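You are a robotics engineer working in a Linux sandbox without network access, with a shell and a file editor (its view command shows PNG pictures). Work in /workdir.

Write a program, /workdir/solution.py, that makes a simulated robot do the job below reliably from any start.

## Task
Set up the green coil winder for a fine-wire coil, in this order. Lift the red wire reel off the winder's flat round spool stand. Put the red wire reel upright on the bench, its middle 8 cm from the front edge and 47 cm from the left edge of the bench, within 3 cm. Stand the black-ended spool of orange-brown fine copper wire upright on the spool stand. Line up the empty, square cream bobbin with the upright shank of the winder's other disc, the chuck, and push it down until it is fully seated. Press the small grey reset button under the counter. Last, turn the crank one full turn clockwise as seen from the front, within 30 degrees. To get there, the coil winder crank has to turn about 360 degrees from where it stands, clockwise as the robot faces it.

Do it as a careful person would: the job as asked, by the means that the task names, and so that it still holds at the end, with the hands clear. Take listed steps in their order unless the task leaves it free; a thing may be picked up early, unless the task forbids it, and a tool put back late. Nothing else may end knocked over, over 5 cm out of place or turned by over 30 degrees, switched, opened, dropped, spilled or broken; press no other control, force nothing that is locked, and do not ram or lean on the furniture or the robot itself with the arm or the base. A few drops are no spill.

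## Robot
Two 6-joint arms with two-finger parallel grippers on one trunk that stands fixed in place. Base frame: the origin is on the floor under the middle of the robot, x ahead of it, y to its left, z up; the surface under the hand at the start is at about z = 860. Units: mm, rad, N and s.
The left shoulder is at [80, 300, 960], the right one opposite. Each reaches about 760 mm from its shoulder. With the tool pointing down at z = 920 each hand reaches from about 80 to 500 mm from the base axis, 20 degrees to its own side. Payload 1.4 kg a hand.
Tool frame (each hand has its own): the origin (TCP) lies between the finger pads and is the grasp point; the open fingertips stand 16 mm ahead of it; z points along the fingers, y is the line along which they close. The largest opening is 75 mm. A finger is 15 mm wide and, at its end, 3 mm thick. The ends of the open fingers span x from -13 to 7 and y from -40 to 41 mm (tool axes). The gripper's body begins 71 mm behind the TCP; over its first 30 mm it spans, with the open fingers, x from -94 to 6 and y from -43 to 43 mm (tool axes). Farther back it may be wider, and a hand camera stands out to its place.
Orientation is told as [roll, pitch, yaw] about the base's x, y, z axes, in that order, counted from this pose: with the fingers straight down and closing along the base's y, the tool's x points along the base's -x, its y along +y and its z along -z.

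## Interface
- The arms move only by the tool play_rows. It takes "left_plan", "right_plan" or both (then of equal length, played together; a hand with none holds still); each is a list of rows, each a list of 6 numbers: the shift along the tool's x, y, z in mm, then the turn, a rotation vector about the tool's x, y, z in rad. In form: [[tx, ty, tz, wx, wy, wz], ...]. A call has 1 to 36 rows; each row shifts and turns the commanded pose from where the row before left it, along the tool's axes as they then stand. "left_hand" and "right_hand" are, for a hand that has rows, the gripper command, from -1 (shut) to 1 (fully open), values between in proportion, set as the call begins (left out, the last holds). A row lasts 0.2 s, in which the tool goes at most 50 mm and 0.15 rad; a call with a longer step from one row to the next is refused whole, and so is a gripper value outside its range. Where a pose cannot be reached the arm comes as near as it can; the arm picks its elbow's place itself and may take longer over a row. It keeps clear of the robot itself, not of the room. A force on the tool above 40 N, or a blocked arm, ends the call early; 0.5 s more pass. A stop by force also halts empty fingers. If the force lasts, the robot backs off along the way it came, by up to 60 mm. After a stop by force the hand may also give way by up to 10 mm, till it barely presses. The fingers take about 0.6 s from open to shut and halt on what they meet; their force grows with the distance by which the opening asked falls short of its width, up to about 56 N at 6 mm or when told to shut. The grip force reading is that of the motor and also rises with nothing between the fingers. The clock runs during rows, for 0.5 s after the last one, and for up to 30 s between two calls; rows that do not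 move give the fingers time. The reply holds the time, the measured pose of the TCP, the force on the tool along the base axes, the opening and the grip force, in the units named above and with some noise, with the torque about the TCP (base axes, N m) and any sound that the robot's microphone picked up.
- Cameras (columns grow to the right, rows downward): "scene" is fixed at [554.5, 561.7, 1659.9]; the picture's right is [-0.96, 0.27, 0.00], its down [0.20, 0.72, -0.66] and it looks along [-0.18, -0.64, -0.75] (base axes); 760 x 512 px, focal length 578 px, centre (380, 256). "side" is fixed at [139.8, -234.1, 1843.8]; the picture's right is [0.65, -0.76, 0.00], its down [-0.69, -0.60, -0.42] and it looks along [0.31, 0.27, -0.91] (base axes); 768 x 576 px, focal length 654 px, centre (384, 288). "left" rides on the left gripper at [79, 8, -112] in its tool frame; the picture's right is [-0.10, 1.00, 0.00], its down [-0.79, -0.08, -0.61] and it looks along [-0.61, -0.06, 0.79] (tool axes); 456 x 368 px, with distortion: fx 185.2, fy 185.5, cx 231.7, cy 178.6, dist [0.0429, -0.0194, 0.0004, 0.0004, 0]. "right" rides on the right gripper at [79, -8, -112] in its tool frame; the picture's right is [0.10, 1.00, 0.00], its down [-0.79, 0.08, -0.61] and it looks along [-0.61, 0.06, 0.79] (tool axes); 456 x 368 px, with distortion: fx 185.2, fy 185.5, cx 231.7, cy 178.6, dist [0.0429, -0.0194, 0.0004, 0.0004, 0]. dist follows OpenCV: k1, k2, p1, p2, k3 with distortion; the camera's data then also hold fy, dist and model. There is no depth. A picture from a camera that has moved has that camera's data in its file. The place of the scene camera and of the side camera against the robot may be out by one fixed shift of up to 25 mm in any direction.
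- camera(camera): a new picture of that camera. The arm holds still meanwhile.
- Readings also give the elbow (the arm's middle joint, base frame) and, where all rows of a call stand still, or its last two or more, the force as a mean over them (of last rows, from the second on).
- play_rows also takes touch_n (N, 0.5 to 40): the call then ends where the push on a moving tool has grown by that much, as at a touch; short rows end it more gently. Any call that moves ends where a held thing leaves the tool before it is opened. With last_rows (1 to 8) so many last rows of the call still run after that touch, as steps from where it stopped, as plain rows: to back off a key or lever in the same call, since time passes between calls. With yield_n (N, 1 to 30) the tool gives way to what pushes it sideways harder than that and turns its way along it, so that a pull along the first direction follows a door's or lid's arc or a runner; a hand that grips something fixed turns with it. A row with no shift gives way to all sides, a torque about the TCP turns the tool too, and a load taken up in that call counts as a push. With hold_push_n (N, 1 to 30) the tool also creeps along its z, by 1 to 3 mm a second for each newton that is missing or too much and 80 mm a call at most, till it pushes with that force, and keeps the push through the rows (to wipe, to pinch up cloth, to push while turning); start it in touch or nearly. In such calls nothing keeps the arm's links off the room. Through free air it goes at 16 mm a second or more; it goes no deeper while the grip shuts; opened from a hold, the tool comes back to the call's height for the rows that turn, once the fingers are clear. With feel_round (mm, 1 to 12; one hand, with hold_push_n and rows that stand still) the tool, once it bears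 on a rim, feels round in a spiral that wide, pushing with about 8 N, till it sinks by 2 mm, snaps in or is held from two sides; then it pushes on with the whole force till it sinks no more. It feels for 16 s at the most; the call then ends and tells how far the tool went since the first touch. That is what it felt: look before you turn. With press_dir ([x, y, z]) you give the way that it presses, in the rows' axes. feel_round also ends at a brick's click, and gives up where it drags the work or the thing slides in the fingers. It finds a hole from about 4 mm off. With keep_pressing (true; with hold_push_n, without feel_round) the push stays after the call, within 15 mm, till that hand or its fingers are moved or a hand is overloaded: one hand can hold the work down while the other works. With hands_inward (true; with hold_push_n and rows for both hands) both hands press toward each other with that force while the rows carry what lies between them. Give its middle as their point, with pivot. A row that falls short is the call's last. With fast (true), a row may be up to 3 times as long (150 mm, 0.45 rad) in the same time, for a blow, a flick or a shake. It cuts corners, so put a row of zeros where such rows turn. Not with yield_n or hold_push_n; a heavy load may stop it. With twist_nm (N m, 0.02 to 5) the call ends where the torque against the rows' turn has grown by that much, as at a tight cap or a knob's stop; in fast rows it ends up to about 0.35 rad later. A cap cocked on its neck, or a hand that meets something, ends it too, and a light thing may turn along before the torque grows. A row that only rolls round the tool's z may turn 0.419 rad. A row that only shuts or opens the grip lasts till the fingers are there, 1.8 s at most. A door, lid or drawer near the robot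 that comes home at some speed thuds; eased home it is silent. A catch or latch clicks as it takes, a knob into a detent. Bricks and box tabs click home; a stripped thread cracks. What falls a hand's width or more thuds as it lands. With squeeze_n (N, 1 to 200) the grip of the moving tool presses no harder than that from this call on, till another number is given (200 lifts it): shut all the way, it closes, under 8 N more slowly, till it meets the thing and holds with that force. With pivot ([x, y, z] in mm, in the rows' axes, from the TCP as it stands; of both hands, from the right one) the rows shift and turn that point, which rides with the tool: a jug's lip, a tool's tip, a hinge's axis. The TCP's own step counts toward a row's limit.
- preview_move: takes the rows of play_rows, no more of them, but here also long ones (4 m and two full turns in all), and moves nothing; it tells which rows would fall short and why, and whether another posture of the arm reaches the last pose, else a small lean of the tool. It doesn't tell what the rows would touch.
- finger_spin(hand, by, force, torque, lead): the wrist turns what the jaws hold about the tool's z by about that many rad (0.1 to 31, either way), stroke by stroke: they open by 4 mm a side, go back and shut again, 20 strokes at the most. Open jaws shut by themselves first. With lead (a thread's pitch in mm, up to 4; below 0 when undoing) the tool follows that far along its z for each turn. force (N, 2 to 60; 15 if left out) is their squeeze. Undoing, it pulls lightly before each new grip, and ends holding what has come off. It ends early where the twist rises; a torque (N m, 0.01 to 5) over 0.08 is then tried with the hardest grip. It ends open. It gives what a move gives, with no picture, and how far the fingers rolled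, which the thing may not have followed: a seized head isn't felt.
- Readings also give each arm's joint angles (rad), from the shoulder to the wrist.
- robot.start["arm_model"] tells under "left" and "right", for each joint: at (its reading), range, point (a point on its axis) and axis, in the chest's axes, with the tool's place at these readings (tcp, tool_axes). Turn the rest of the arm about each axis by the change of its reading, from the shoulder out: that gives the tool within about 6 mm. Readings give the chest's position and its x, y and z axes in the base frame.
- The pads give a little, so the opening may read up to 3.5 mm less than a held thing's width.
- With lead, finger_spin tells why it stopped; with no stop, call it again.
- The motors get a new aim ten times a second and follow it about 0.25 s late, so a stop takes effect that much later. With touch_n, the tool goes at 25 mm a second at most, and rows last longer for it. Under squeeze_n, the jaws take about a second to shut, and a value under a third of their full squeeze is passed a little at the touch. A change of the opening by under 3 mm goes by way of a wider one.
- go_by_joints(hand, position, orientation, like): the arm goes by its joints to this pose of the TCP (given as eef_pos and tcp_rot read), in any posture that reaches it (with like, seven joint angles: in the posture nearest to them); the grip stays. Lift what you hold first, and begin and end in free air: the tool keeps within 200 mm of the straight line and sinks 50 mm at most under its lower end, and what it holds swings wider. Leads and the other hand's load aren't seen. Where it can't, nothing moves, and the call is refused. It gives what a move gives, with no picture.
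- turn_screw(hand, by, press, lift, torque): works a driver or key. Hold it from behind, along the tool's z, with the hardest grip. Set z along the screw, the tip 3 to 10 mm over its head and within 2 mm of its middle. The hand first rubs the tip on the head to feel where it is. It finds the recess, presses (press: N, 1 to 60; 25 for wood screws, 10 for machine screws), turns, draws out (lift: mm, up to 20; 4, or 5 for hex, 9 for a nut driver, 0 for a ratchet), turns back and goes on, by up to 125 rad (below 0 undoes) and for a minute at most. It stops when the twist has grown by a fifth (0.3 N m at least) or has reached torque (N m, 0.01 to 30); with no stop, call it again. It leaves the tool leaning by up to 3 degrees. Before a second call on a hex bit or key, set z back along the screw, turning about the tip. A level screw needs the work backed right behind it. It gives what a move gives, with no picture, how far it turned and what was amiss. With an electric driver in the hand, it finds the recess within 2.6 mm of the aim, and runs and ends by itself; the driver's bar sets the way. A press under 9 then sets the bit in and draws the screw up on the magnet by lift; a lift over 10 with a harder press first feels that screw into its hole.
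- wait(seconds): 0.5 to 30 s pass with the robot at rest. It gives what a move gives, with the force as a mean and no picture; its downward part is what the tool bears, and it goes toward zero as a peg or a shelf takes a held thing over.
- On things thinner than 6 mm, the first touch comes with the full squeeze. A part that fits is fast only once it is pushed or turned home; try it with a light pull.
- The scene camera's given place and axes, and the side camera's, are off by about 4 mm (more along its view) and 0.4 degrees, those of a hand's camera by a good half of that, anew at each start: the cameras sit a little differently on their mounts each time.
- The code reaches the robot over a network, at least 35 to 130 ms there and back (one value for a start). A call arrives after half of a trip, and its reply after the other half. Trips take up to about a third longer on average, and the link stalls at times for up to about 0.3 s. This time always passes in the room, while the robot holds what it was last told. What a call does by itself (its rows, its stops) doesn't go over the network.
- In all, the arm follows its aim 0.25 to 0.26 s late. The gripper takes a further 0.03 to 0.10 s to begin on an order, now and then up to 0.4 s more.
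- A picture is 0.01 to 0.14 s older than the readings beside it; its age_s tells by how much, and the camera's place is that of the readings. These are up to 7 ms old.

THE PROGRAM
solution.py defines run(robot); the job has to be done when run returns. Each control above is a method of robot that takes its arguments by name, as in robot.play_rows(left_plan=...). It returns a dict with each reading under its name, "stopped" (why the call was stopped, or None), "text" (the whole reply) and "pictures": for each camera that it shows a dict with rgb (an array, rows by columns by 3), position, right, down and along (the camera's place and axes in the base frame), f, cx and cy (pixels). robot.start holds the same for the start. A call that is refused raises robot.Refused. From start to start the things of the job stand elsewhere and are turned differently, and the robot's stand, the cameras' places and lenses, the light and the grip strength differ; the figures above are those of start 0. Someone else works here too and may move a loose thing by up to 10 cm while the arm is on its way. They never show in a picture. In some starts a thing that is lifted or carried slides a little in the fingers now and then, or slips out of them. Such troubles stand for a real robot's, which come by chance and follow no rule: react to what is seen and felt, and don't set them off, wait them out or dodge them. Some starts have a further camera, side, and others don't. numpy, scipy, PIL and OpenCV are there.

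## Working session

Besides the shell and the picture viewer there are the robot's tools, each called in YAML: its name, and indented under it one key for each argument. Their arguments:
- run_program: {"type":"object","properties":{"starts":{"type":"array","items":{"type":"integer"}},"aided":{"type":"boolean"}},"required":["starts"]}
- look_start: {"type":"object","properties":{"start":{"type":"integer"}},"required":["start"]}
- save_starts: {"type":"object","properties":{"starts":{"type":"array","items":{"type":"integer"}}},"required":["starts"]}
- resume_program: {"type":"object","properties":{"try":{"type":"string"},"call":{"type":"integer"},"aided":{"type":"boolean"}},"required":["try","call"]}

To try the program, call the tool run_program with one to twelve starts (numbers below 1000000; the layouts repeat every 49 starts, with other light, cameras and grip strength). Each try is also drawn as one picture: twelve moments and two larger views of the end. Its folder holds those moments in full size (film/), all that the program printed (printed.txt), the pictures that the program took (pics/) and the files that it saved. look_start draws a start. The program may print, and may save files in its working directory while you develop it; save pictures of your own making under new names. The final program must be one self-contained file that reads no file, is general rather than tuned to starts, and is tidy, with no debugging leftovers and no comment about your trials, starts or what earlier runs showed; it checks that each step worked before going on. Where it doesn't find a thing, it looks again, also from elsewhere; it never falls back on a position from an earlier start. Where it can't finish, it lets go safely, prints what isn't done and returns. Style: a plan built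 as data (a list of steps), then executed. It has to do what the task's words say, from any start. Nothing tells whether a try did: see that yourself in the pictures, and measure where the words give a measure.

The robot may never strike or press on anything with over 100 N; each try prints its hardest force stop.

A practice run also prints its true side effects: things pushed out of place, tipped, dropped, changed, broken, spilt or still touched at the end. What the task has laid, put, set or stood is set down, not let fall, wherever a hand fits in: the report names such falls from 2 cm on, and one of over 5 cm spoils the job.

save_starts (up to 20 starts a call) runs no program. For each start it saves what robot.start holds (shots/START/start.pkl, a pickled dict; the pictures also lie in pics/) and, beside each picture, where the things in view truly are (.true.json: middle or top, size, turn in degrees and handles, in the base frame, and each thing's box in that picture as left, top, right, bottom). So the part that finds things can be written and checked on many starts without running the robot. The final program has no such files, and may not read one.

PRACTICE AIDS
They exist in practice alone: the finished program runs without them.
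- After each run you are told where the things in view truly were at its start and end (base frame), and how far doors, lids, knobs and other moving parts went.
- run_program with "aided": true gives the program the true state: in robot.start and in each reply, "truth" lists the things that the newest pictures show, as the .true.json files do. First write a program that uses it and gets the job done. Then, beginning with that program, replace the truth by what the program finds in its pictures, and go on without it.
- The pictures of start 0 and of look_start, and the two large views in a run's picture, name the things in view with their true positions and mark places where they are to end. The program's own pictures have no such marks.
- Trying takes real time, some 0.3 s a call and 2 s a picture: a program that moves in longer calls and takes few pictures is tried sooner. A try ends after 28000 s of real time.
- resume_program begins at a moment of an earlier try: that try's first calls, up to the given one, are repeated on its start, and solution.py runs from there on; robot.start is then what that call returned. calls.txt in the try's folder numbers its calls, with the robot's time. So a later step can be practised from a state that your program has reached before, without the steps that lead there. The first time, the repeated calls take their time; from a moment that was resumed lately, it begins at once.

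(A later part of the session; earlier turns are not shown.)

```bash
cd /workdir && cat src/g_room.py
```

```text
# ---------------------------------------------------------------- keeping clear

HOUSING = Shape(
    Block((-81, -190, 0), (81, 70, 121)), Block((-55, -215, 0), (55, 95, 12)),
    Drum((0, 0, 120), 42, 14), Drum((0, 0, 127), 8, 30), Drum((20, -135, 120), 48, 4), Drum((71, -70, 120), 3, 30),
    Drum((-80, -120, 75), 8.6, -23, axis=0), *[Drum((20 + a * 33.3, -135 + b * 33.3, 124), 2.1, 16) for a in (-1, 1) for b in (-1, 1)])
ANYWHERE = Shape(Block((-300, -900, 0), (900, 900, 52)), Block((-81, -190, 0), (81, 70, 175)))
OTHER_HAND = Shape(Block((-140, -62, -280), (100, 62, 16)))


def hand_balls(width):
    """Balls (x, y, z, radius) that cover the gripper and its camera, in the tool's frame."""
    body = [(x, y, -86, 20) for x in (-76, -44, -12) for y in (-26, 0, 26)]
    body += [(-44, 0, z, 36) for z in (-125, -165, -205, -245)] + [(-102, 0, -172, 38)]
    body += [(x, 0, -124, 9) for x in (10, 35, 60)] + [(86, y, -124, 15) for y in (-8, 8)]
    slices = ((13, -8, 5, 2), (5, -15, 5, 3), (-4, -21, 6, 4), (-14, -27, 8, 4),
              (-26, -36, 13, 3), (-40, -42, 19, 3), (-58, -42, 24, 2))
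    fingers = [(x, side * thick / 2, z, thick / 2) for z, top, thick, count in slices for side in (-1, 1)
               for x in np.linspace(7 - thick / 2, top + thick / 2, count)]
    sides = np.r_[np.zeros(len(body)), np.sign(np.array(fingers)[:, 1])]
    return np.r_[body, fingers] + np.multiply.outer(width, np.outer(sides, [0, 0.5, 0, 0]))


def thing_balls(thing, pose):
    angles = np.arange(12) * np.pi / 6 + np.pi / 4
    rim = np.c_[np.cos(angles), np.sin(angles)]
    rim *= (thing.width / 2 - 3) / (np.abs(rim).max(1, keepdims=True) if thing.square else 1)
    points = [(x, y, z) for x, y in np.r_[rim, [(0, 0)]] for z in (3, thing.height - 3)]
    return np.c_[pose(points), np.full(len(points), 3)]


class Room:
    """What stands where, in the winder's frame."""

    def __init__(self, arms):
        self.arms, self.places = arms, {}
        self.front = self.left = None
        self.crank = 0.0

    def things(self):
        """The pose of each thing that is known to stand somewhere or to be in a hand."""
        return {**self.places, **{arm.held: arm.pose @ arm.grip for arm in self.arms if arm.held}}

    def seen(self, *but):
        """The shapes, beside the winder, that may hide something in a picture."""
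        brim = [] if self.front is None else [(Shape(Block((0, -900, -45), (3, 900, 1))), Pose((self.front, 0, 0)))]
        return brim + [(thing.shape, place) for thing, place in self.things().items() if thing not in but]

    def solids(self, arm, but=()):
        """What an arm must keep clear of. While a thing is missing, that is wherever it may stand."""
        front = -300 if self.front is None else self.front
        bench = Shape(Block((front, -900, -900), (900, 900, 0)), Block((-900, -900, -900), (900, 900, -45)),
                      Block((front, -900, 0), (900, -350, 65)), Block((260, -900, 0), (900, 900, 90)))
        solids = [(bench, Pose()), (HOUSING, Pose()), (CRANK, crank_at(self.crank))]
        solids += [(ANYWHERE, Pose())] * (len(self.things()) < len(THINGS))
        solids = [solid for solid in solids if solid[0] not in but]
        solids += [(thing.shape, place) for thing, place in self.places.items() if thing not in but]
        return solids + [(OTHER_HAND, other.pose) for other in self.arms if other is not arm and other not in but]

    def clearance(self, balls, poses, solids):
        centres = poses(balls[..., :3])
        flat = centres.reshape(-1, 3)
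        gaps = np.min([shape.distance(place.inv(flat)) for shape, place in solids], axis=0)
        return (gaps.reshape(centres.shape[:-1]) - balls[..., 3]).min(-1)

    def strain(self, arm, poses, width, but=()):
        """How awkward the poses are: 0 with room to spare, infinite where the arm can't go."""
        room = arm.room(poses)
        clear, reached = np.zeros(room.shape), room > 5
        balls = hand_balls(np.broadcast_to(width, room.shape)[reached])
        clear[reached] = self.clearance(balls, poses[reached], self.solids(arm, (*but, *self.arms)))
        cost = (np.maximum(30 - room, 0) / 12) ** 2 + (np.maximum(14 - clear, 0) / 6) ** 2
        return np.where(clear > 2.5, cost, np.inf)

    def easiest(self, ways, dislike, width, but=()):
        """Of several ways, each an array of poses, the easiest one and the arm for it."""
        costs = np.array([self.strain(arm, ways, width, but).max(1) + dislike for arm in self.arms])
        if not np.isfinite(costs.min()):
            raise Trouble("no hand can get there")
        arm, way = np.unravel_index(costs.argmin(), costs.shape)
        return self.arms[arm], way

    def route(self, arm, goal):
        """A smooth path to a pose that stays in reach and clear of all things, a pose for each row."""
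        balls, solids = hand_balls(max(arm.width, 40)), self.solids(arm)
        if arm.held:
            balls = np.r_[balls, thing_balls(arm.held, arm.grip)]
        first, last = aim_of(arm.pose), aim_of(goal)

        def curves(bends, count):
            t = np.linspace(0, 1, count)[:, None]
            basis = np.hstack([4 * t * (1 - t) ** 3, 6 * t ** 2 * (1 - t) ** 2, 4 * t ** 3 * (1 - t)])
            return posed(first + t * (last - first) + basis @ bends)

        def judge(bends, count=24):
            paths = curves(bends, count)
            room, clear = arm.room(paths), self.clearance(balls, paths, solids)
            short = np.maximum(25 - clear, 0) ** 2 + 0.5 * np.maximum(20 - room, 0) ** 2
            short += 30 * np.maximum(8 - clear, 0) ** 2 + 30 * np.maximum(4 - room, 0) ** 2
            steps = length(paths[:, :-1].gap(paths[:, 1:]))
            cost = (steps * (1 + 0.02 * (short[:, 1:] + short[:, :-1]))).sum(1)
            return cost, clear.min(1) > min(6, clear[0, 0] - 1, clear[0, -1] - 1), room.min(1) > min(0, room[0, 0] - 1)

        dice, scale = np.random.default_rng(0), np.array([60, 60, 60, 15, 3 if arm.held else 15, 0])
        bends = np.array([np.outer([1, 1, 1], [x, 0, z, 0, 0, 0]) for x in (0, -80, -160) for z in range(0, 250, 40)])
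        for size in (1, 1, 0.7, 0.7, 0.5, 0.3, 0.2, 0.1):
            best = bends[np.argsort(judge(bends)[0])[:4]]
            bends = np.r_[best, (best + size * scale * dice.normal(size=(9, 4, 3, 6))).reshape(-1, 3, 6)]
        _, clear, reached = judge(best[:1], 60)
        if not (clear[0] and reached[0]):
            raise Trouble(f"the {arm.hand} hand has no clear way")
        path = curves(best[0], 400)
        gone = np.r_[0, np.cumsum(length(path[:-1].gap(path[1:])))]
        t = np.linspace(0, 1, int(gone[-1] / 22) + 3)[1:]
        return path[np.minimum(np.searchsorted(gone, gone[-1] * (t + t * t * (3 - 2 * t)) / 2), 399)]


def on_handle(angle, bank):
    """Tool poses that pinch the crank's handle, with the hand rolled about the axle by a bank."""
    hand = aimed((crank_at(angle) @ Pose(CRANK_HANDLE)).p, 0, 65, bank)
    return hand.moved(4 * hand.R[..., 2])


def choose_stroke(room, arm, end):
    """The longest easy stroke toward an angle of the crank: its angles, and the hand's bank for each."""
    bank, span = np.array([(bank, span) for bank in range(-45, 31, 15) for span in range(15, 46 - bank, 15)]).T
    span = np.clip(end - room.crank, -span, span)
    gone = span[:, None] * np.linspace(0, 1, 19)
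    angles, banks = room.crank + gone, (np.sign(span) * bank)[:, None] + gone
    costs = room.strain(arm, on_handle(angles, banks), 42, [CRANK]).max(1) - np.abs(span) / 8 + np.abs(banks).max(1) / 30
    if not np.isfinite(costs.min()):
        raise Trouble(f"the {arm.hand} hand cannot turn the crank from there")
    return angles[costs.argmin()], banks[costs.argmin()]


@dataclass(eq=False)
class Spot:
    """A place for a thing to stand, how near to it the thing must end, and how hard it is pushed down."""

    pose: Pose
    within: float = 15.0
    push: float = 1.0

    @property
    def rise(self):
        """How far above the spot the thing comes and goes."""
        return 38.0 if np.linalg.norm(self.pose.p - CHUCK) < 35 else 28.0

    def holds(self, place):
        miss = place.p - self.pose.p
        return np.linalg.norm(miss[:2]) < self.within and abs(miss[2]) < 5 and place.lean < 7


@dataclass
class Grip:
    """A thing's pose in the fingers, its width between them, and the dislike for that; or arrays of these."""

    pose: Pose
    span: np.ndarray
    dislike: np.ndarray

    def __getitem__(self, index):
        return Grip(self.pose[index], self.span[index], self.dislike[index])


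@dataclass
class Leg:
    """One way to carry a thing: the arm, its grip, and the heading at either end."""

    cost: float
    arm: Arm
    grip: Grip
    take: float
    leave: float
    goal: Spot

    def grasp(self, thing, place):
        height = UP * (thing.height - thing.depth)
        return standing(place(height) - height, self.take) @ self.grip.pose.inv


def standoff(grasp, share=1.0):
    return grasp.moved(share * (15 * UP - 60 * grasp.R[..., 2]))


def opening(thing, span, skew):
    """How wide the fingers must be to pass the thing."""
    across = np.abs(np.cos(np.radians(skew))) + np.abs(np.sin(np.radians(skew))) if thing.square else 1
    return np.minimum(span * across + 15, 75)


def usual_grips(thing):
    """Grips across the top flange. In a tight corner, the bobbin is pinched by the wall beside its hole."""
    top, tilts = thing.height - thing.depth, np.r_[30:60:5, 60:70:2.5, 70:91:5]
    grips = [(0, 0, top + high, tilt, thing.width, (high / 5) ** 2) for high in (0, 4, 8) for tilt in tilts]
    if thing.square:
        grips += [(-7.3, side, thing.height + 8, tilt, 16, 14) for side in (-17, 17) for tilt in tilts if 45 <= tilt <= 70]
    x, y, z, tilt, span, dislike = np.array(grips).T
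    return Grip(aimed(np.c_[x, y, z], 0, tilt).inv, span, dislike + ((tilt - 50) / 25) ** 2)


def leaning_grips(arm):
    """A held thing may be set down leaning a little, as if it sat differently in the fingers."""
    lean = np.arange(-4.0, 5, 2)
    return Grip(arm.grip @ Pose(R=turn(np.radians(lean)[:, None] * [0, 1, 0])), arm.span + 0 * lean, (lean / 2) ** 2)


def choose_leg(room, thing, goal):
    """The first leg of the easiest way to the goal: straight there, or by a rest on the bench."""
    holder = next((arm for arm in room.arms if arm.held is thing), None)
    source = None if holder else Spot(room.places[thing])
    grips = {False: usual_grips(thing), True: holder and leaning_grips(holder)}

    @functools.cache
    def ways(arm, spot, held):
        """For each grip, the least strain of a grasp at the spot, and its heading."""
        grip = grips[held][:, None]
        if spot is None:
            return np.zeros((2, len(grip.span)))
        headings, skews = np.arange(-90, 91, 7.5), 0
        if thing.square:
            faces = (spot.pose.yaw + 45) % 90 + np.array([[-135], [-45], [45]])
            skews = np.arange(-24, 25, 8) if spot is source else np.zeros(1)
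            headings, skews = (faces + skews).ravel(), np.tile(skews, 3)
        grasps, width = standing(spot.pose.p, headings) @ grip.pose.inv, opening(thing, grip.span, skews)
        cost = sum(room.strain(arm, standoff(grasps, share), width, [thing]) for share in (0, 0.4, 1)) / 2
        cost += room.strain(arm, grasps.moved(UP * spot.rise), grip.span, [thing])
        facing = np.degrees(np.arctan2(*(spot.pose.p - arm.base(arm.link.foot))[1::-1]))
        cost += ((headings - facing / 2) / 45) ** 2 + (skews * thing.width / grip.span / 13) ** 2
        return cost.min(1), headings[cost.argmin(1)]

    def leg(start, end):
        held, legs = start is None, []
        for arm in [holder] if held else room.arms:
            (there, take), (back, leave) = ways(arm, start, held), ways(arm, end, held)
            costs = there + back + grips[held].dislike * (1.0 if end is goal else 0.4)
            k = costs.argmin()
            legs.append(Leg(costs[k], arm, grips[held][k], take[k], leave[k], end))
        return min(legs, key=lambda way: way.cost)

    best = leg(source, goal)
    total, solids = best.cost, room.solids(None, [thing, *room.arms])[1:]
    for y, yaw in itertools.product(np.arange(-300, room.left - 45, 30), (0, -20, 20) if thing.square else (0,)):
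        rest = Spot(standing((room.front + 55, y, 0), yaw))
        if total > 8 and room.clearance(thing_balls(thing, Pose()), rest.pose, solids) > 15:
            first = leg(source, rest)
            if first.cost + leg(rest, goal).cost + 8 < total:
                best, total = first, first.cost + leg(rest, goal).cost + 8
    if not np.isfinite(total):
        raise Trouble(f"no hand can carry the {thing.name} to its place")
    return best
```

```bash
cd /workdir && cat src/h_hands.py src/i_plan.py
```

```text
# ---------------------------------------------------------------- looking and handling

class Cell:
    """The robot at the bench: what it knows of the things, and how it handles them."""

    SURE, LIKELY = 0.5, 0.35
    LOOKOUTS = [(-230, 150, 170), (-230, -80, 170), (-90, 170, 190), (-130, -260, 190), (-40, -60, 260)]

    def __init__(self, robot):
        self.robot = robot
        self.arms = [Arm(robot, hand) for hand in ("left", "right")]
        self.room = Room(self.arms)
        self.level = np.mean([arm.reading.p[2] for arm in self.arms]) - 25
        self.fixed, self.goals = {}, {}
        self.crank_end = None

    # ---- moving about

    def home(self, arm):
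        side = np.sign(arm.link.foot[1])
        return arm.base @ aimed(arm.link.foot + (210, 40 * side, 100), -30 * side, 45)

    def at_home(self, arm):
        return np.linalg.norm(arm.pose.p - self.home(arm).p) < 40

    def go_home(self, but=None):
        for arm in self.arms:
            if arm is not but and not self.at_home(arm):
                arm.follow(self.room.route(arm, self.home(arm)))

    def travel(self, arm, goal):
        """Go to a pose by a clear way; while the arm is unsure of itself, it looks on the way."""
        self.go_home(but=arm)
        path = self.room.route(arm, goal)
        if arm.doubt(goal) > 5 and len(path.p) > 8:
            arm.follow(path[:int(0.65 * len(path.p))])
            self.check_hold(arm) if arm.held else arm.look(self.room.seen())
            path = self.room.route(arm, goal)
        arm.follow(path)

    def back_off(self, arm):
        """Draw the hand away from where it is, as far as there is reach for it."""
        away = UP * 40 if arm.held else standoff(arm.pose).p - arm.pose.p
        for share in (1.0, 0.5):
            if arm.room(arm.pose.moved(share * away)) > 3:
                return arm.slide(arm.pose.moved(share * away), 6, push=UP * (arm.held.weight if arm.held else 0))

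    # ---- finding

    def picture(self, name):
        view = View(self.robot.camera(camera=name)["pictures"][name])
        view.pose = self.fixed.get(name, view.pose)
        return view

    def views(self):
        """Views of the bench: as the hands stand, with them out of the way, then from further places."""
        if not all(map(self.at_home, self.arms)):
            yield from map(self.picture, self.fixed)
            self.go_home()
        yield from map(self.picture, self.fixed)
        yield from (arm.look(self.room.seen()) for arm in self.arms)
        for point in self.LOOKOUTS:
            heading, tilt = np.array(list(itertools.product((-30, 0, 30), (30, 45, 60, 75)))).T
            poses = aimed(np.array(point, float), heading, tilt)
            try:
                arm, k = self.room.easiest(poses[:, None], tilt / 20 + np.abs(heading) / 30, 75)
                self.travel(arm, poses[k])
            except Trouble:
                continue
            yield arm.look(self.room.seen())

    def seek(self, things, views):
        """The likeliest place of each thing, from as many of the views as it takes to be sure."""
        room, best = self.room, {thing: (0.0, None) for thing in things}
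        areas = [(STAND[2], (-100, -210), (100, 90)), (0, (room.front - 20, -500), (420, room.left + 20))]
        for view in views:
            for thing in things:
                if best[thing][0] < self.SURE:
                    found = [search(view, thing, *area, [(WINDER, Pose()), *room.seen(thing)]) for area in areas]
                    best[thing] = max(best[thing], *found, key=lambda pair: pair[0])
            if all(score >= self.SURE for score, _ in best.values()):
                break
        return {thing: place for thing, (score, place) in best.items() if score > self.LIKELY}

    def find(self, views=()):
        """Look for the things whose places are not known."""
        missing = [thing for thing in THINGS if thing not in self.room.places and not self.holder(thing)]
        if missing:
            self.room.places.update(self.seek(missing, itertools.chain(views, self.views())))
        for thing in missing:
            if thing not in self.room.places:
                raise Trouble(f"the {thing.name} is not to be seen")

    def track(self, view, thing, place, *slacks):
        """The thing's pose near where it is expected, or None if it isn't there. A wider slack must fit better."""
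        others = [(WINDER, Pose()), *self.room.seen(thing)]
        fits = [locate(view, thing.shape, place, slack, place(UP * thing.height * 0.7), others) for slack in slacks]
        found = fits[np.argmax([f.merit * 0.9 ** k for k, f in enumerate(fits)])]
        shows = thing.square or likeness(view, thing, found, others) > 0.25
        return found.pose if shows and found.support > 0.42 and found.count > 25 else None

    def spot(self, arm, thing):
        """Look at a standing thing from the hand; tell whether it is still where it was noted."""
        noted, slack = self.room.places[thing], spread((6, 6, 3), (2, 2, 6 if thing.square else 0.1))
        place = self.track(arm.look(self.room.seen()), thing, noted, slack)
        if place is None:
            del self.room.places[thing]
            return False
        self.room.places[thing] = place
        return np.linalg.norm(place.p - noted.p) < 12 and abs((place.yaw - noted.yaw + 45) % 90 - 45) < 10

    # ---- carrying

    def holder(self, thing):
        return next((arm for arm in self.arms if arm.held is thing), None)

    def check_grip(self, arm):
        if arm.held and abs(arm.width - arm.span) > 8:
            thing, arm.held = arm.held, None
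            raise Trouble(f"the {thing.name} is not between the fingers")

    def check_hold(self, arm):
        """Feel and look for the thing in the hand, and note how it sits."""
        self.check_grip(arm)
        view = arm.look(self.room.seen(arm.held))
        outer = np.kron(np.eye(2), arm.pose.R)
        slack = outer @ spread((3, 1, 3), (1, 4, 1)) @ outer.T
        place = self.track(view, arm.held, arm.pose @ arm.grip, slack, 9 * slack)
        if place is None:
            raise Trouble(f"the {arm.held.name} does not show in the fingers")
        arm.grip = arm.pose.inv @ place

    def approach(self, thing, goal):
        """Bring an open hand before the thing, choosing anew whenever the thing is found elsewhere."""
        for _ in range(5):
            self.find()
            place, leg = self.room.places[thing], choose_leg(self.room, thing, goal)
            leg.arm.open_to(opening(thing, leg.grip.span, leg.take - place.yaw))
            self.travel(leg.arm, standoff(leg.grasp(thing, place)))
            if self.spot(leg.arm, thing):
                return leg
        raise Trouble(f"the {thing.name} is not where it seems to be")

    def pick(self, thing, leg):
        arm, places = leg.arm, self.room.places
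        grasp = leg.grasp(thing, places[thing])
        arm.slide(standoff(grasp, 0.5))
        arm.settle(standoff(grasp, 0.5))
        arm.slide(grasp, 8)
        if not self.spot(arm, thing):
            raise Trouble(f"the {thing.name} moved as the hand came")
        arm.settle(leg.grasp(thing, places[thing]))
        arm.shut(60)
        gripped, place = arm.pose, places.pop(thing)
        arm.held, arm.span, arm.grip = thing, leg.grip.span, gripped.inv @ standing(place.p, aim_of(gripped)[3])
        self.check_grip(arm)
        lifted = gripped.moved(UP * (Spot(place).rise + 4))
        arm.bear(UP * thing.weight)
        arm.slide(lifted, 6, gripped)
        self.check_grip(arm)
        arm.weigh(lifted)

    def put(self, thing, leg):
        arm, goal = leg.arm, leg.goal
        lean = leg.grip.pose.inv @ arm.grip

        def above(rise):
            return standing(goal.pose.p + UP * rise, leg.leave) @ lean @ arm.grip.inv

        self.travel(arm, above(goal.rise + 4))
        self.check_hold(arm)
        for _ in range(3):
            if not arm.near(above(goal.rise + 4), 3):
                arm.settle(above(goal.rise + 4))
                self.check_hold(arm)
        if not arm.near(above(goal.rise + 4), 7):
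            raise Trouble(f"the {thing.name} does not come over its place")
        arm.slide(above(0), 4)
        arm.slide(above(0), start=above(0), push=-UP * goal.push)
        self.check_hold(arm)
        if not goal.holds(arm.pose @ arm.grip):
            raise Trouble(f"the {thing.name} does not go down into its place")
        arm.bear(0 * UP)
        self.room.places[thing], arm.held = arm.pose @ arm.grip, None
        arm.open_to(arm.span + 15)
        self.back_off(arm)
        self.spot(arm, thing)

    def carry(self, thing, goal):
        """Bring a thing to its spot, and see that it stands there."""
        self.goals[thing] = goal
        for _ in range(4):
            self.find()
            if thing in self.room.places and goal.holds(self.room.places[thing]):
                return
            if not self.holder(thing):
                self.pick(thing, self.approach(thing, goal))
            self.check_hold(self.holder(thing))
            self.put(thing, choose_leg(self.room, thing, goal))
        raise Trouble(f"the {thing.name} does not stay in its place")

    # ---- the steps

    def survey(self):
        """Raise the hands, find the winder, and from then on reckon all places from it."""
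        for arm in self.arms:
            if not self.at_home(arm):
                arm.slide(arm.pose.moved(UP * 100), 20)
                arm.slide(self.home(arm), 30)
        if not self.fixed:
            views = {name: self.picture(name) for name in ("scene", "side") if name in self.robot.start["pictures"]}
            fits = {name: find_winder(view, self.level) for name, view in views.items()}
            self.fixed = {name: f.pose.inv @ views[name].pose for name, f in fits.items() if f.support > 0.48}
            if not self.fixed:
                raise Trouble("the coil winder is not to be seen")
            best = max(fits.values(), key=lambda f: f.support)
            for arm in self.arms:
                arm.base = standing(best.pose.p, best.pose.yaw).inv
        views = [*map(self.picture, self.fixed), *(arm.look() for arm in self.arms)]
        self.room.front = bench_edge(views, 0, np.arange(-110.0, -420, -1), np.arange(-450.0, 150, 6))
        self.room.left = bench_edge(views, 1, np.arange(110.0, 520), np.arange(self.room.front + 40, 350, 6))
        self.find(views)

    def put_on_bench(self, thing, from_front, from_left):
        self.carry(thing, Spot(Pose((self.room.front + from_front, self.room.left - from_left, 0)), within=18))

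    def put_on_stand(self, thing):
        self.carry(thing, Spot(Pose(STAND), within=12))

    def seat_on_chuck(self, thing):
        self.carry(thing, Spot(Pose(CHUCK), within=7, push=6))

    def press_reset(self):
        """Press the button with the shut fingertips till it clicks."""
        heading, tilt = np.array(list(itertools.product((-20, -10, 0, 10, 20), (52, 58, 64)))).T
        ways = aimed(BUTTON + [[-70, 0, 4], [-30, 0, 4], [-14, 0, 4]], heading[:, None], tilt[:, None])
        arm, k = self.room.easiest(ways, (heading / 15) ** 2 + ((tilt - 58) / 10) ** 2, 0, [HOUSING])
        far, close, pressed = ways[k]
        arm.open_to(0, squeeze_n=20)
        self.travel(arm, far)
        arm.look()
        arm.slide(close, 6)
        arm.look()
        arm.settle(close, 2)
        before = arm.clicks
        arm.slide(pressed, 4)
        for force in (3.5, 8.0):
            arm.slide(pressed, start=pressed, push=np.array([force, 0, 0]))
            if arm.clicks > before:
                break
        clicked = arm.clicks > before
        arm.slide(far, 8, push=0 * UP)
        if not clicked:
            raise Trouble("the reset button did not click")

    def see_crank(self, arm, span):
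        """Look for the crank within so many degrees of where it was noted; tell whether it shows."""
        room = self.room
        angle = turned_to(arm.look(room.seen()), CRANK, crank_at, room.crank + np.arange(-span, span, 10), room.seen())
        room.crank = room.crank if angle is None else angle
        return angle is not None

    def face_crank(self, arm):
        """Bring the hand before the crank's handle, and see for sure where that stands."""
        for share in (1.0, 0.6, 1.4, 1.0):
            noted = self.room.crank
            self.travel(arm, standoff(on_handle(noted, 0), share))
            if self.see_crank(arm, 180) and abs(self.room.crank - noted) < 10:
                return
        raise Trouble("the crank is not to be seen")

    def stroke(self, arm, end):
        """Pinch the handle, roll the hand along with it, and let go."""
        room, girth = self.room, 2 * CRANK.parts[0].radius
        angles, banks = choose_stroke(room, arm, end)
        ready = on_handle(angles[0], banks[0])
        if np.linalg.norm(arm.pose.p - ready.p) > 15:
            self.travel(arm, standoff(ready, 0.6))
            arm.look(room.seen())
            arm.slide(ready, 6)
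        else:
            arm.slide(ready, 20)
        self.see_crank(arm, 10)
        arm.settle(on_handle(room.crank, banks[0]), 3)
        arm.shut(40)
        if abs(arm.width - girth) > 5:
            raise Trouble("the fingers missed the crank's handle")
        try:
            arm.follow(on_handle(np.linspace(room.crank, angles[-1], len(banks)), banks)[1:])
        finally:
            _, y, z = arm.pose((0, 0, -4)) - CRANK_AXLE
            room.crank += (np.degrees(np.arctan2(y, -z)) - room.crank + 180) % 360 - 180
        if abs(arm.width - girth) > 5:
            raise Trouble("the crank's handle left the fingers")
        arm.open_to(42)

    def turn_crank(self, by):
        """Turn the crank in strokes, as the handle is fixed and would roll out of a still hand."""
        room, poses = self.room, on_handle(*np.mgrid[0:360:15, -45:46:15].reshape(2, -1))
        arm = min(self.arms, key=lambda arm: np.minimum(room.strain(arm, poses, 42, [CRANK]), 10).sum())
        arm.open_to(42)
        self.face_crank(arm)
        self.crank_end = room.crank + by if self.crank_end is None else self.crank_end
        for _ in range(24):
            if abs(room.crank - self.crank_end) < 8:
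                self.back_off(arm)
                self.face_crank(arm)
                if abs(room.crank - self.crank_end) < 12:
                    return
            self.stroke(arm, self.crank_end)
        raise Trouble("the crank does not follow the hand")

    def finish(self):
        """Take the hands clear, and bring back what has been moved from its place."""
        self.go_home()
        for thing, place in self.seek(THINGS, map(self.picture, self.fixed)).items():
            if np.linalg.norm(place.p - self.goals[thing].pose.p) > self.goals[thing].within + 10:
                self.room.places[thing] = place
                self.carry(thing, self.goals[thing])
        self.go_home()

    # ---- after trouble

    def recover(self):
        """Free the hands from whatever went wrong; one that still has its thing keeps it."""
        for arm in self.arms:
            with contextlib.suppress(Trouble):
                self.check_grip(arm)
            if self.fixed and not self.at_home(arm):
                with contextlib.suppress(Trouble):
                    if not arm.held:
                        arm.bear(0 * UP)
                        arm.open_to(arm.width + 20)
                    self.back_off(arm)

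    def give_up(self):
        """Set down what is held, and take the hands clear."""
        for arm in self.arms:
            with contextlib.suppress(Trouble):
                if arm.held:
                    self.put(arm.held, choose_leg(self.room, arm.held, Spot(Pose((self.room.front + 55, 0, 0)))))
        with contextlib.suppress(Trouble):
            if self.fixed:
                self.go_home()


# ---------------------------------------------------------------- the plan

@dataclass
class Step:
    """A part of the job. Its action checks its own work, and may be begun anew after any trouble."""

    what: str
    action: Callable
    arguments: tuple = ()
    tries: int = 10


PLAN = [
    Step("find the winder, the edges of the bench and the things", Cell.survey, tries=3),
    Step("put the red wire reel on the bench", Cell.put_on_bench, (REEL, 80, 470)),
    Step("stand the fine wire spool on the spool stand", Cell.put_on_stand, (SPOOL,)),
    Step("seat the bobbin on the chuck", Cell.seat_on_chuck, (BOBBIN,)),
    Step("press the reset button", Cell.press_reset, tries=4),
    Step("turn the crank one full turn clockwise", Cell.turn_crank, (360,)),
    Step("take the hands clear and see that all still holds", Cell.finish, tries=3),
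]


def carry_out(cell, step):
    for _ in range(step.tries):
        try:
            step.action(cell, *step.arguments)
            return True
        except Trouble as trouble:
            print(f"Trouble: {trouble}.")
            cell.recover()
    return False


def run(robot):
    cell = Cell(robot)
    for index, step in enumerate(PLAN):
        if not carry_out(cell, step):
            cell.give_up()
            print("Not done: " + "; ".join(left.what for left in PLAN[index:]) + ".")
            return
    print("The winder is set up.")
```

```bash
cd /workdir && cat hooks.py lg.sh ctx.sh ed.py t24.py t14.py dev.py
```

```text
import pickle,time
np.set_printoptions(precision=1,suppress=True,linewidth=200)
LOGF=open('log.txt','w')
def log(*a): print(*a,file=LOGF,flush=True)
class Spy:
    def __init__(s,r): s.r=r;s.start=r.start;s.Refused=r.Refused;s.last=r.start;s.pics=0;s.truth=None;s.cmd={h:Pose(r.start[h+'_eef_pos'],Rotation.from_euler('xyz',r.start[h+'_tcp_rot']).as_matrix()@DOWN) for h in('left','right')}
    def __getattr__(s,n):
        def f(**k):
            x=getattr(s.r,n)(**k)
            for h in s.cmd:
                for row in k.get(h+'_plan',[]): s.cmd[h]=s.cmd[h]@Pose(row[:3],turn(row[3:]))
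            if n!='camera':
                s.last=x
                for key in x:
                    if 'sound' in key or 'reach' in key or 'heard' in key: log('NOTE',key,x[key])
            else: s.pics+=1;s.truth=x.get('truth')
            return x
        return f
NAMES={REEL:'insulated wire reel',SPOOL:'fine copper wire spool',BOBBIN:'coil bobbin'}
G={}
def fmt(P): return np.array2string(aim_of(P),precision=1)
def tfmt(P): return f'{P.p} yaw {P.yaw:.1f} lean {P.lean:.1f}'
def wrap(cls,name,before=None,after=None):
    f=getattr(cls,name) if cls else globals()[name]
    def g(*a,**k):
        if before: before(*a,**k)
        r=f(*a,**k)
        if after: after(r,*a,**k)
        return r
    if cls: setattr(cls,name,g)
    else: globals()[name]=g
def state(a):
    l=G['robot'].last;h=a.hand
    return f"t{l['time_s']} F{np.array(l[h+'_ft_force'])} w{a.width} g{l[h+'_grip_force']}"
def _fol(r,a,path,*x,**k):
    g=path[-1].gap(a.pose);log(f"  {a.hand[0]} go {len(path.p)} to {fmt(path[-1])} miss {g[:3]} {np.degrees(g[3:])} {state(a)}", G['robot'].last.get('sound','') )
wrap(Arm,'follow',after=_fol)
wrap(Arm,'open_to',after=lambda r,a,w,**k:log(f'  {a.hand[0]} open_to {w:.0f} {state(a)}'))
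def _lb(a,*x): G['before']=a.pose;G['n']=G.get('n',0)
def _la(v,a,*x):
    g=G['before'].gap(a.pose);log(f"  {a.hand[0]} look#{G['robot'].pics} aligned {v.aligned} fix {g[:3]} {np.degrees(g[3:])} doubt {a.doubt(a.pose):.1f}")
wrap(Arm,'look',_lb,_la)
def true_of(thing):
    for t in G['robot'].truth or []:
        if t['name']==NAMES[thing]: return f"TRUE mid {np.array(t['centre'])-G['O']} yaw {t['yaw']} tilt {t.get('tilt')}"
    return ''
wrap(None,'locate',after=lambda r,*a,**k:G.__setitem__('fit',r))
wrap(None,'likeness',after=lambda r,*a,**k:G.__setitem__('like',r))
VIEWS=[]
def tru(name):
    for t in G['robot'].truth or []:
        if t['name']==name: return t
def pack(v): return (v.rgb.astype(np.uint8),v.free>0,v.pose.p,v.pose.R,v.focal,v.centre,v.lens)
def keep(kind,v,**k): VIEWS.append(dict(kind=kind,view=pack(v),pic=G['robot'].pics,O=G.get('O'),truth=G['robot'].truth,places=[(t.name,p.p,p.R) for t,p in G['cell'].room.places.items()],**k))
wrap(Cell,'__init__',after=lambda r,c,*a:G.__setitem__('cell',c))
wrap(Cell,'track',before=lambda c,v,th,pl,sl,*x:(G.__setitem__('like',0),keep('track',v,name=th.name,p=pl.p,R=pl.R,slack=sl,held=bool(c.holder(th)))))
wrap(Cell,'track',after=lambda r,c,v,th,pl,*a:log(f"    track {th.name} sup {G['fit'].support:.2f} n {G['fit'].count} like {G['like']:.2f}",r and f"mid {r(UP*th.height/2)} yaw {r.yaw:.1f} lean {r.lean:.1f} moved {r.p-pl.p}",true_of(th)))
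wrap(Cell,'seek',after=lambda r,c,*a,**k:[log('seek',th.name,tfmt(p),true_of(th)) for th,p in r.items()])
wrap(None,'search',after=lambda r,v,th,lv,*a:r[0]>.15 and log(f"    search#{G['robot'].pics} {th.name} {lv} {r[0]:.2f} {r[1].p}"))
wrap(None,'bench_edge',before=lambda vs,ax,*a:ax or [keep('survey',v) for v in vs],after=lambda r,*a:log('EDGE',r))
wrap(None,'turned_to',before=lambda v,sh,pl,an,*a:keep('crank',v,angles=an),after=lambda r,*a:log('    crank',r and round(r,1),'TRUE',(tru('coil winder crank') or {}).get('now')))
wrap(None,'choose_leg',after=lambda l,room,th,goal:log(f'LEG {th.name} {l.arm.hand} hand {fmt(l.grip.pose.inv)} take {l.take:.0f} leave {l.leave:.0f} cost {l.cost:.1f} to {l.goal.pose.p}'))
wrap(None,'carry_out',before=lambda c,s:log('STEP',s.what))
wrap(Trouble,'__init__',before=lambda t,m:log('TROUBLE',m))
def begin(robot):
    robot=G['robot']=Spy(robot)
    for t in robot.start.get('truth',[]):
        if t['name']=='winder chuck': G['O']=np.array(t['top'])-[0,0,127]
    return robot
_run=run
def run(robot):
    t0=time.process_time()
    try: _run(begin(robot))
    finally: pickle.dump(VIEWS,open('views.pkl','wb'));log('CPU',time.process_time()-t0)
wrap(None,'choose_stroke',after=lambda r,*a:log(f'STROKE {r[0][0]:.0f}-{r[0][-1]:.0f} bank {r[1][0]:.0f}'))
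wrap(Arm,'regain',after=lambda r,a:log('REGAIN',a.reading.gap(a.command)[:3]))
#!/bin/bash
# short log: lg.sh RUN [regex]
grep -E "${2:-STEP|TROUBLE|LEG|EDGE|seek|track|crank|ZERO|NOTE|CPU}" /workdir/runs/$1/log.txt | sed -E 's/ +/ /g; s/\[ /[/g; s/red wire //; s/fine wire //; s/ t[0-9.]* F/ F/; s/aligned //' | cut -c1-${3:-170}
#!/bin/bash
# ctx.sh RUN before after [regex] [max]: context of troubles
./lg.sh $1 "STEP|TROUBLE|LEG|seek|track|crank|NOTE| go |open_to|STROKE" 175 | sed -E 's/\] \[[-0-9. ]*\] F\[[-0-9. ]*\]/]/; s/ like [0-9.]*//; s/the (left|right) arm was stopped: //; s/; the commanded.*//' | grep -B${2:-4} -A${3:-3} -m${5:-3} -E "${4:-TROUBLE}"
def sub(p,a,b):
    p='/workdir/'+p;s=open(p).read();assert s.count(a)==1,(p,a,s.count(a));open(p,'w').write(s.replace(a,b))
def between(p,a,b,new):
    """replace from start of a up to (not including) b; b=None -> end"""
    p='/workdir/'+p;s=open(p).read();assert s.count(a)==1,(p,a,s.count(a));i=s.index(a);j=len(s) if b is None else s.index(b,i+1);open(p,'w').write(s[:i]+new+s[j:])
from t14 import *
import collections
R=collections.defaultdict(list)
for d in load(sys.argv[1],'survey'): R[d['run']].append(d['v'])
oth=[(Shape(*[p for p in WINDER.parts if p not in CHUCK_BARS.parts]),Pose())]
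for run,vs in R.items():
    line=run[4:]
    for sel in ([0],[1],[2,3],[0,2,3],[0,1,2,3]):
        an=np.arange(-45,45,7.5)+2
        fs=[fit([vs[k] for k in sel],CHUCK_BARS,standing((0,0,0),a),spread((.7,.7,.7),(.1,.1,5)),(3,2,1.5),CHUCK,oth) for a in an]
        e=np.array([f.pose.yaw for f in fs]);m=np.array([f.merit for f in fs]);k=m.argmax()
        line+=f' | {e[k]:5.1f} {m[k]:.1f}/{m[abs(e)>10].max():.1f}'
    print(line)
from dev import *
TH={t.name:t for t in (REEL,SPOOL,BOBBIN)}
def unpack(t):
    rgb,free,p,R,focal,centre,lens=t
    v=View(dict(rgb=rgb,right=R[:,0],down=R[:,1],along=R[:,2],position=p,f=focal[0],fy=focal[1],cx=centre[0]+.5,cy=centre[1]+.5,dist=lens));v.free=free.astype(np.float32);return v
def load(pattern,kind):
    for f in sorted(glob.glob(f'/workdir/runs/{pattern}/views.pkl')):
        for d in pickle.load(open(f,'rb')):
            if isinstance(d,dict) and d['kind']==kind: d['run']=f.split('/')[-2];d['v']=unpack(d['view']);yield d
def crop(v,th,pose,sc=4,draw=True,half=62,img=None):
    c=v.project(pose(UP*th.height/2));im=big((v.rgb if img is None else img).astype(np.uint8),sc)
    if draw: dots(im,v.project(visible_edges(v,th.shape,pose,[(WINDER,Pose())])[0]),(255,0,0),sc,1.2)
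    x,y=np.clip(c,half,[456-half,368-half]).astype(int);return im[(y-half)*sc:(y+half)*sc,(x-half)*sc:(x+half)*sc][::-1,::-1]
import pickle,glob,os,sys,time
for _f in sorted(glob.glob('/workdir/src/*.py')): exec(compile(open(_f).read(),_f,'exec'),globals())
from tab import truth
from mont import mont
np.set_printoptions(precision=2,suppress=True,linewidth=200)
def shot(s): return pickle.load(open(f'/workdir/shots/{s}/start.pkl','rb'))
def worigin(T): return np.array(T['winder chuck']['top'])-[0,0,127]
def dots(im,uv,col=(255,255,0),sc=1,r=1):
    for u in (np.asarray(uv)+.5)*sc-.5:
        if np.isfinite(u).all() and abs(u).max()<1e4: cv2.circle(im,(int(u[0]*16),int(u[1]*16)),int(r*16),col,-1,cv2.LINE_AA,4)
    return im
def big(rgb,sc): return cv2.resize(rgb,None,fx=sc,fy=sc,interpolation=cv2.INTER_CUBIC)
def toolpose(rd,h): return Pose(rd[h+'_eef_pos'],Rotation.from_euler('xyz',rd[h+'_tcp_rot']).as_matrix()@DOWN)
```

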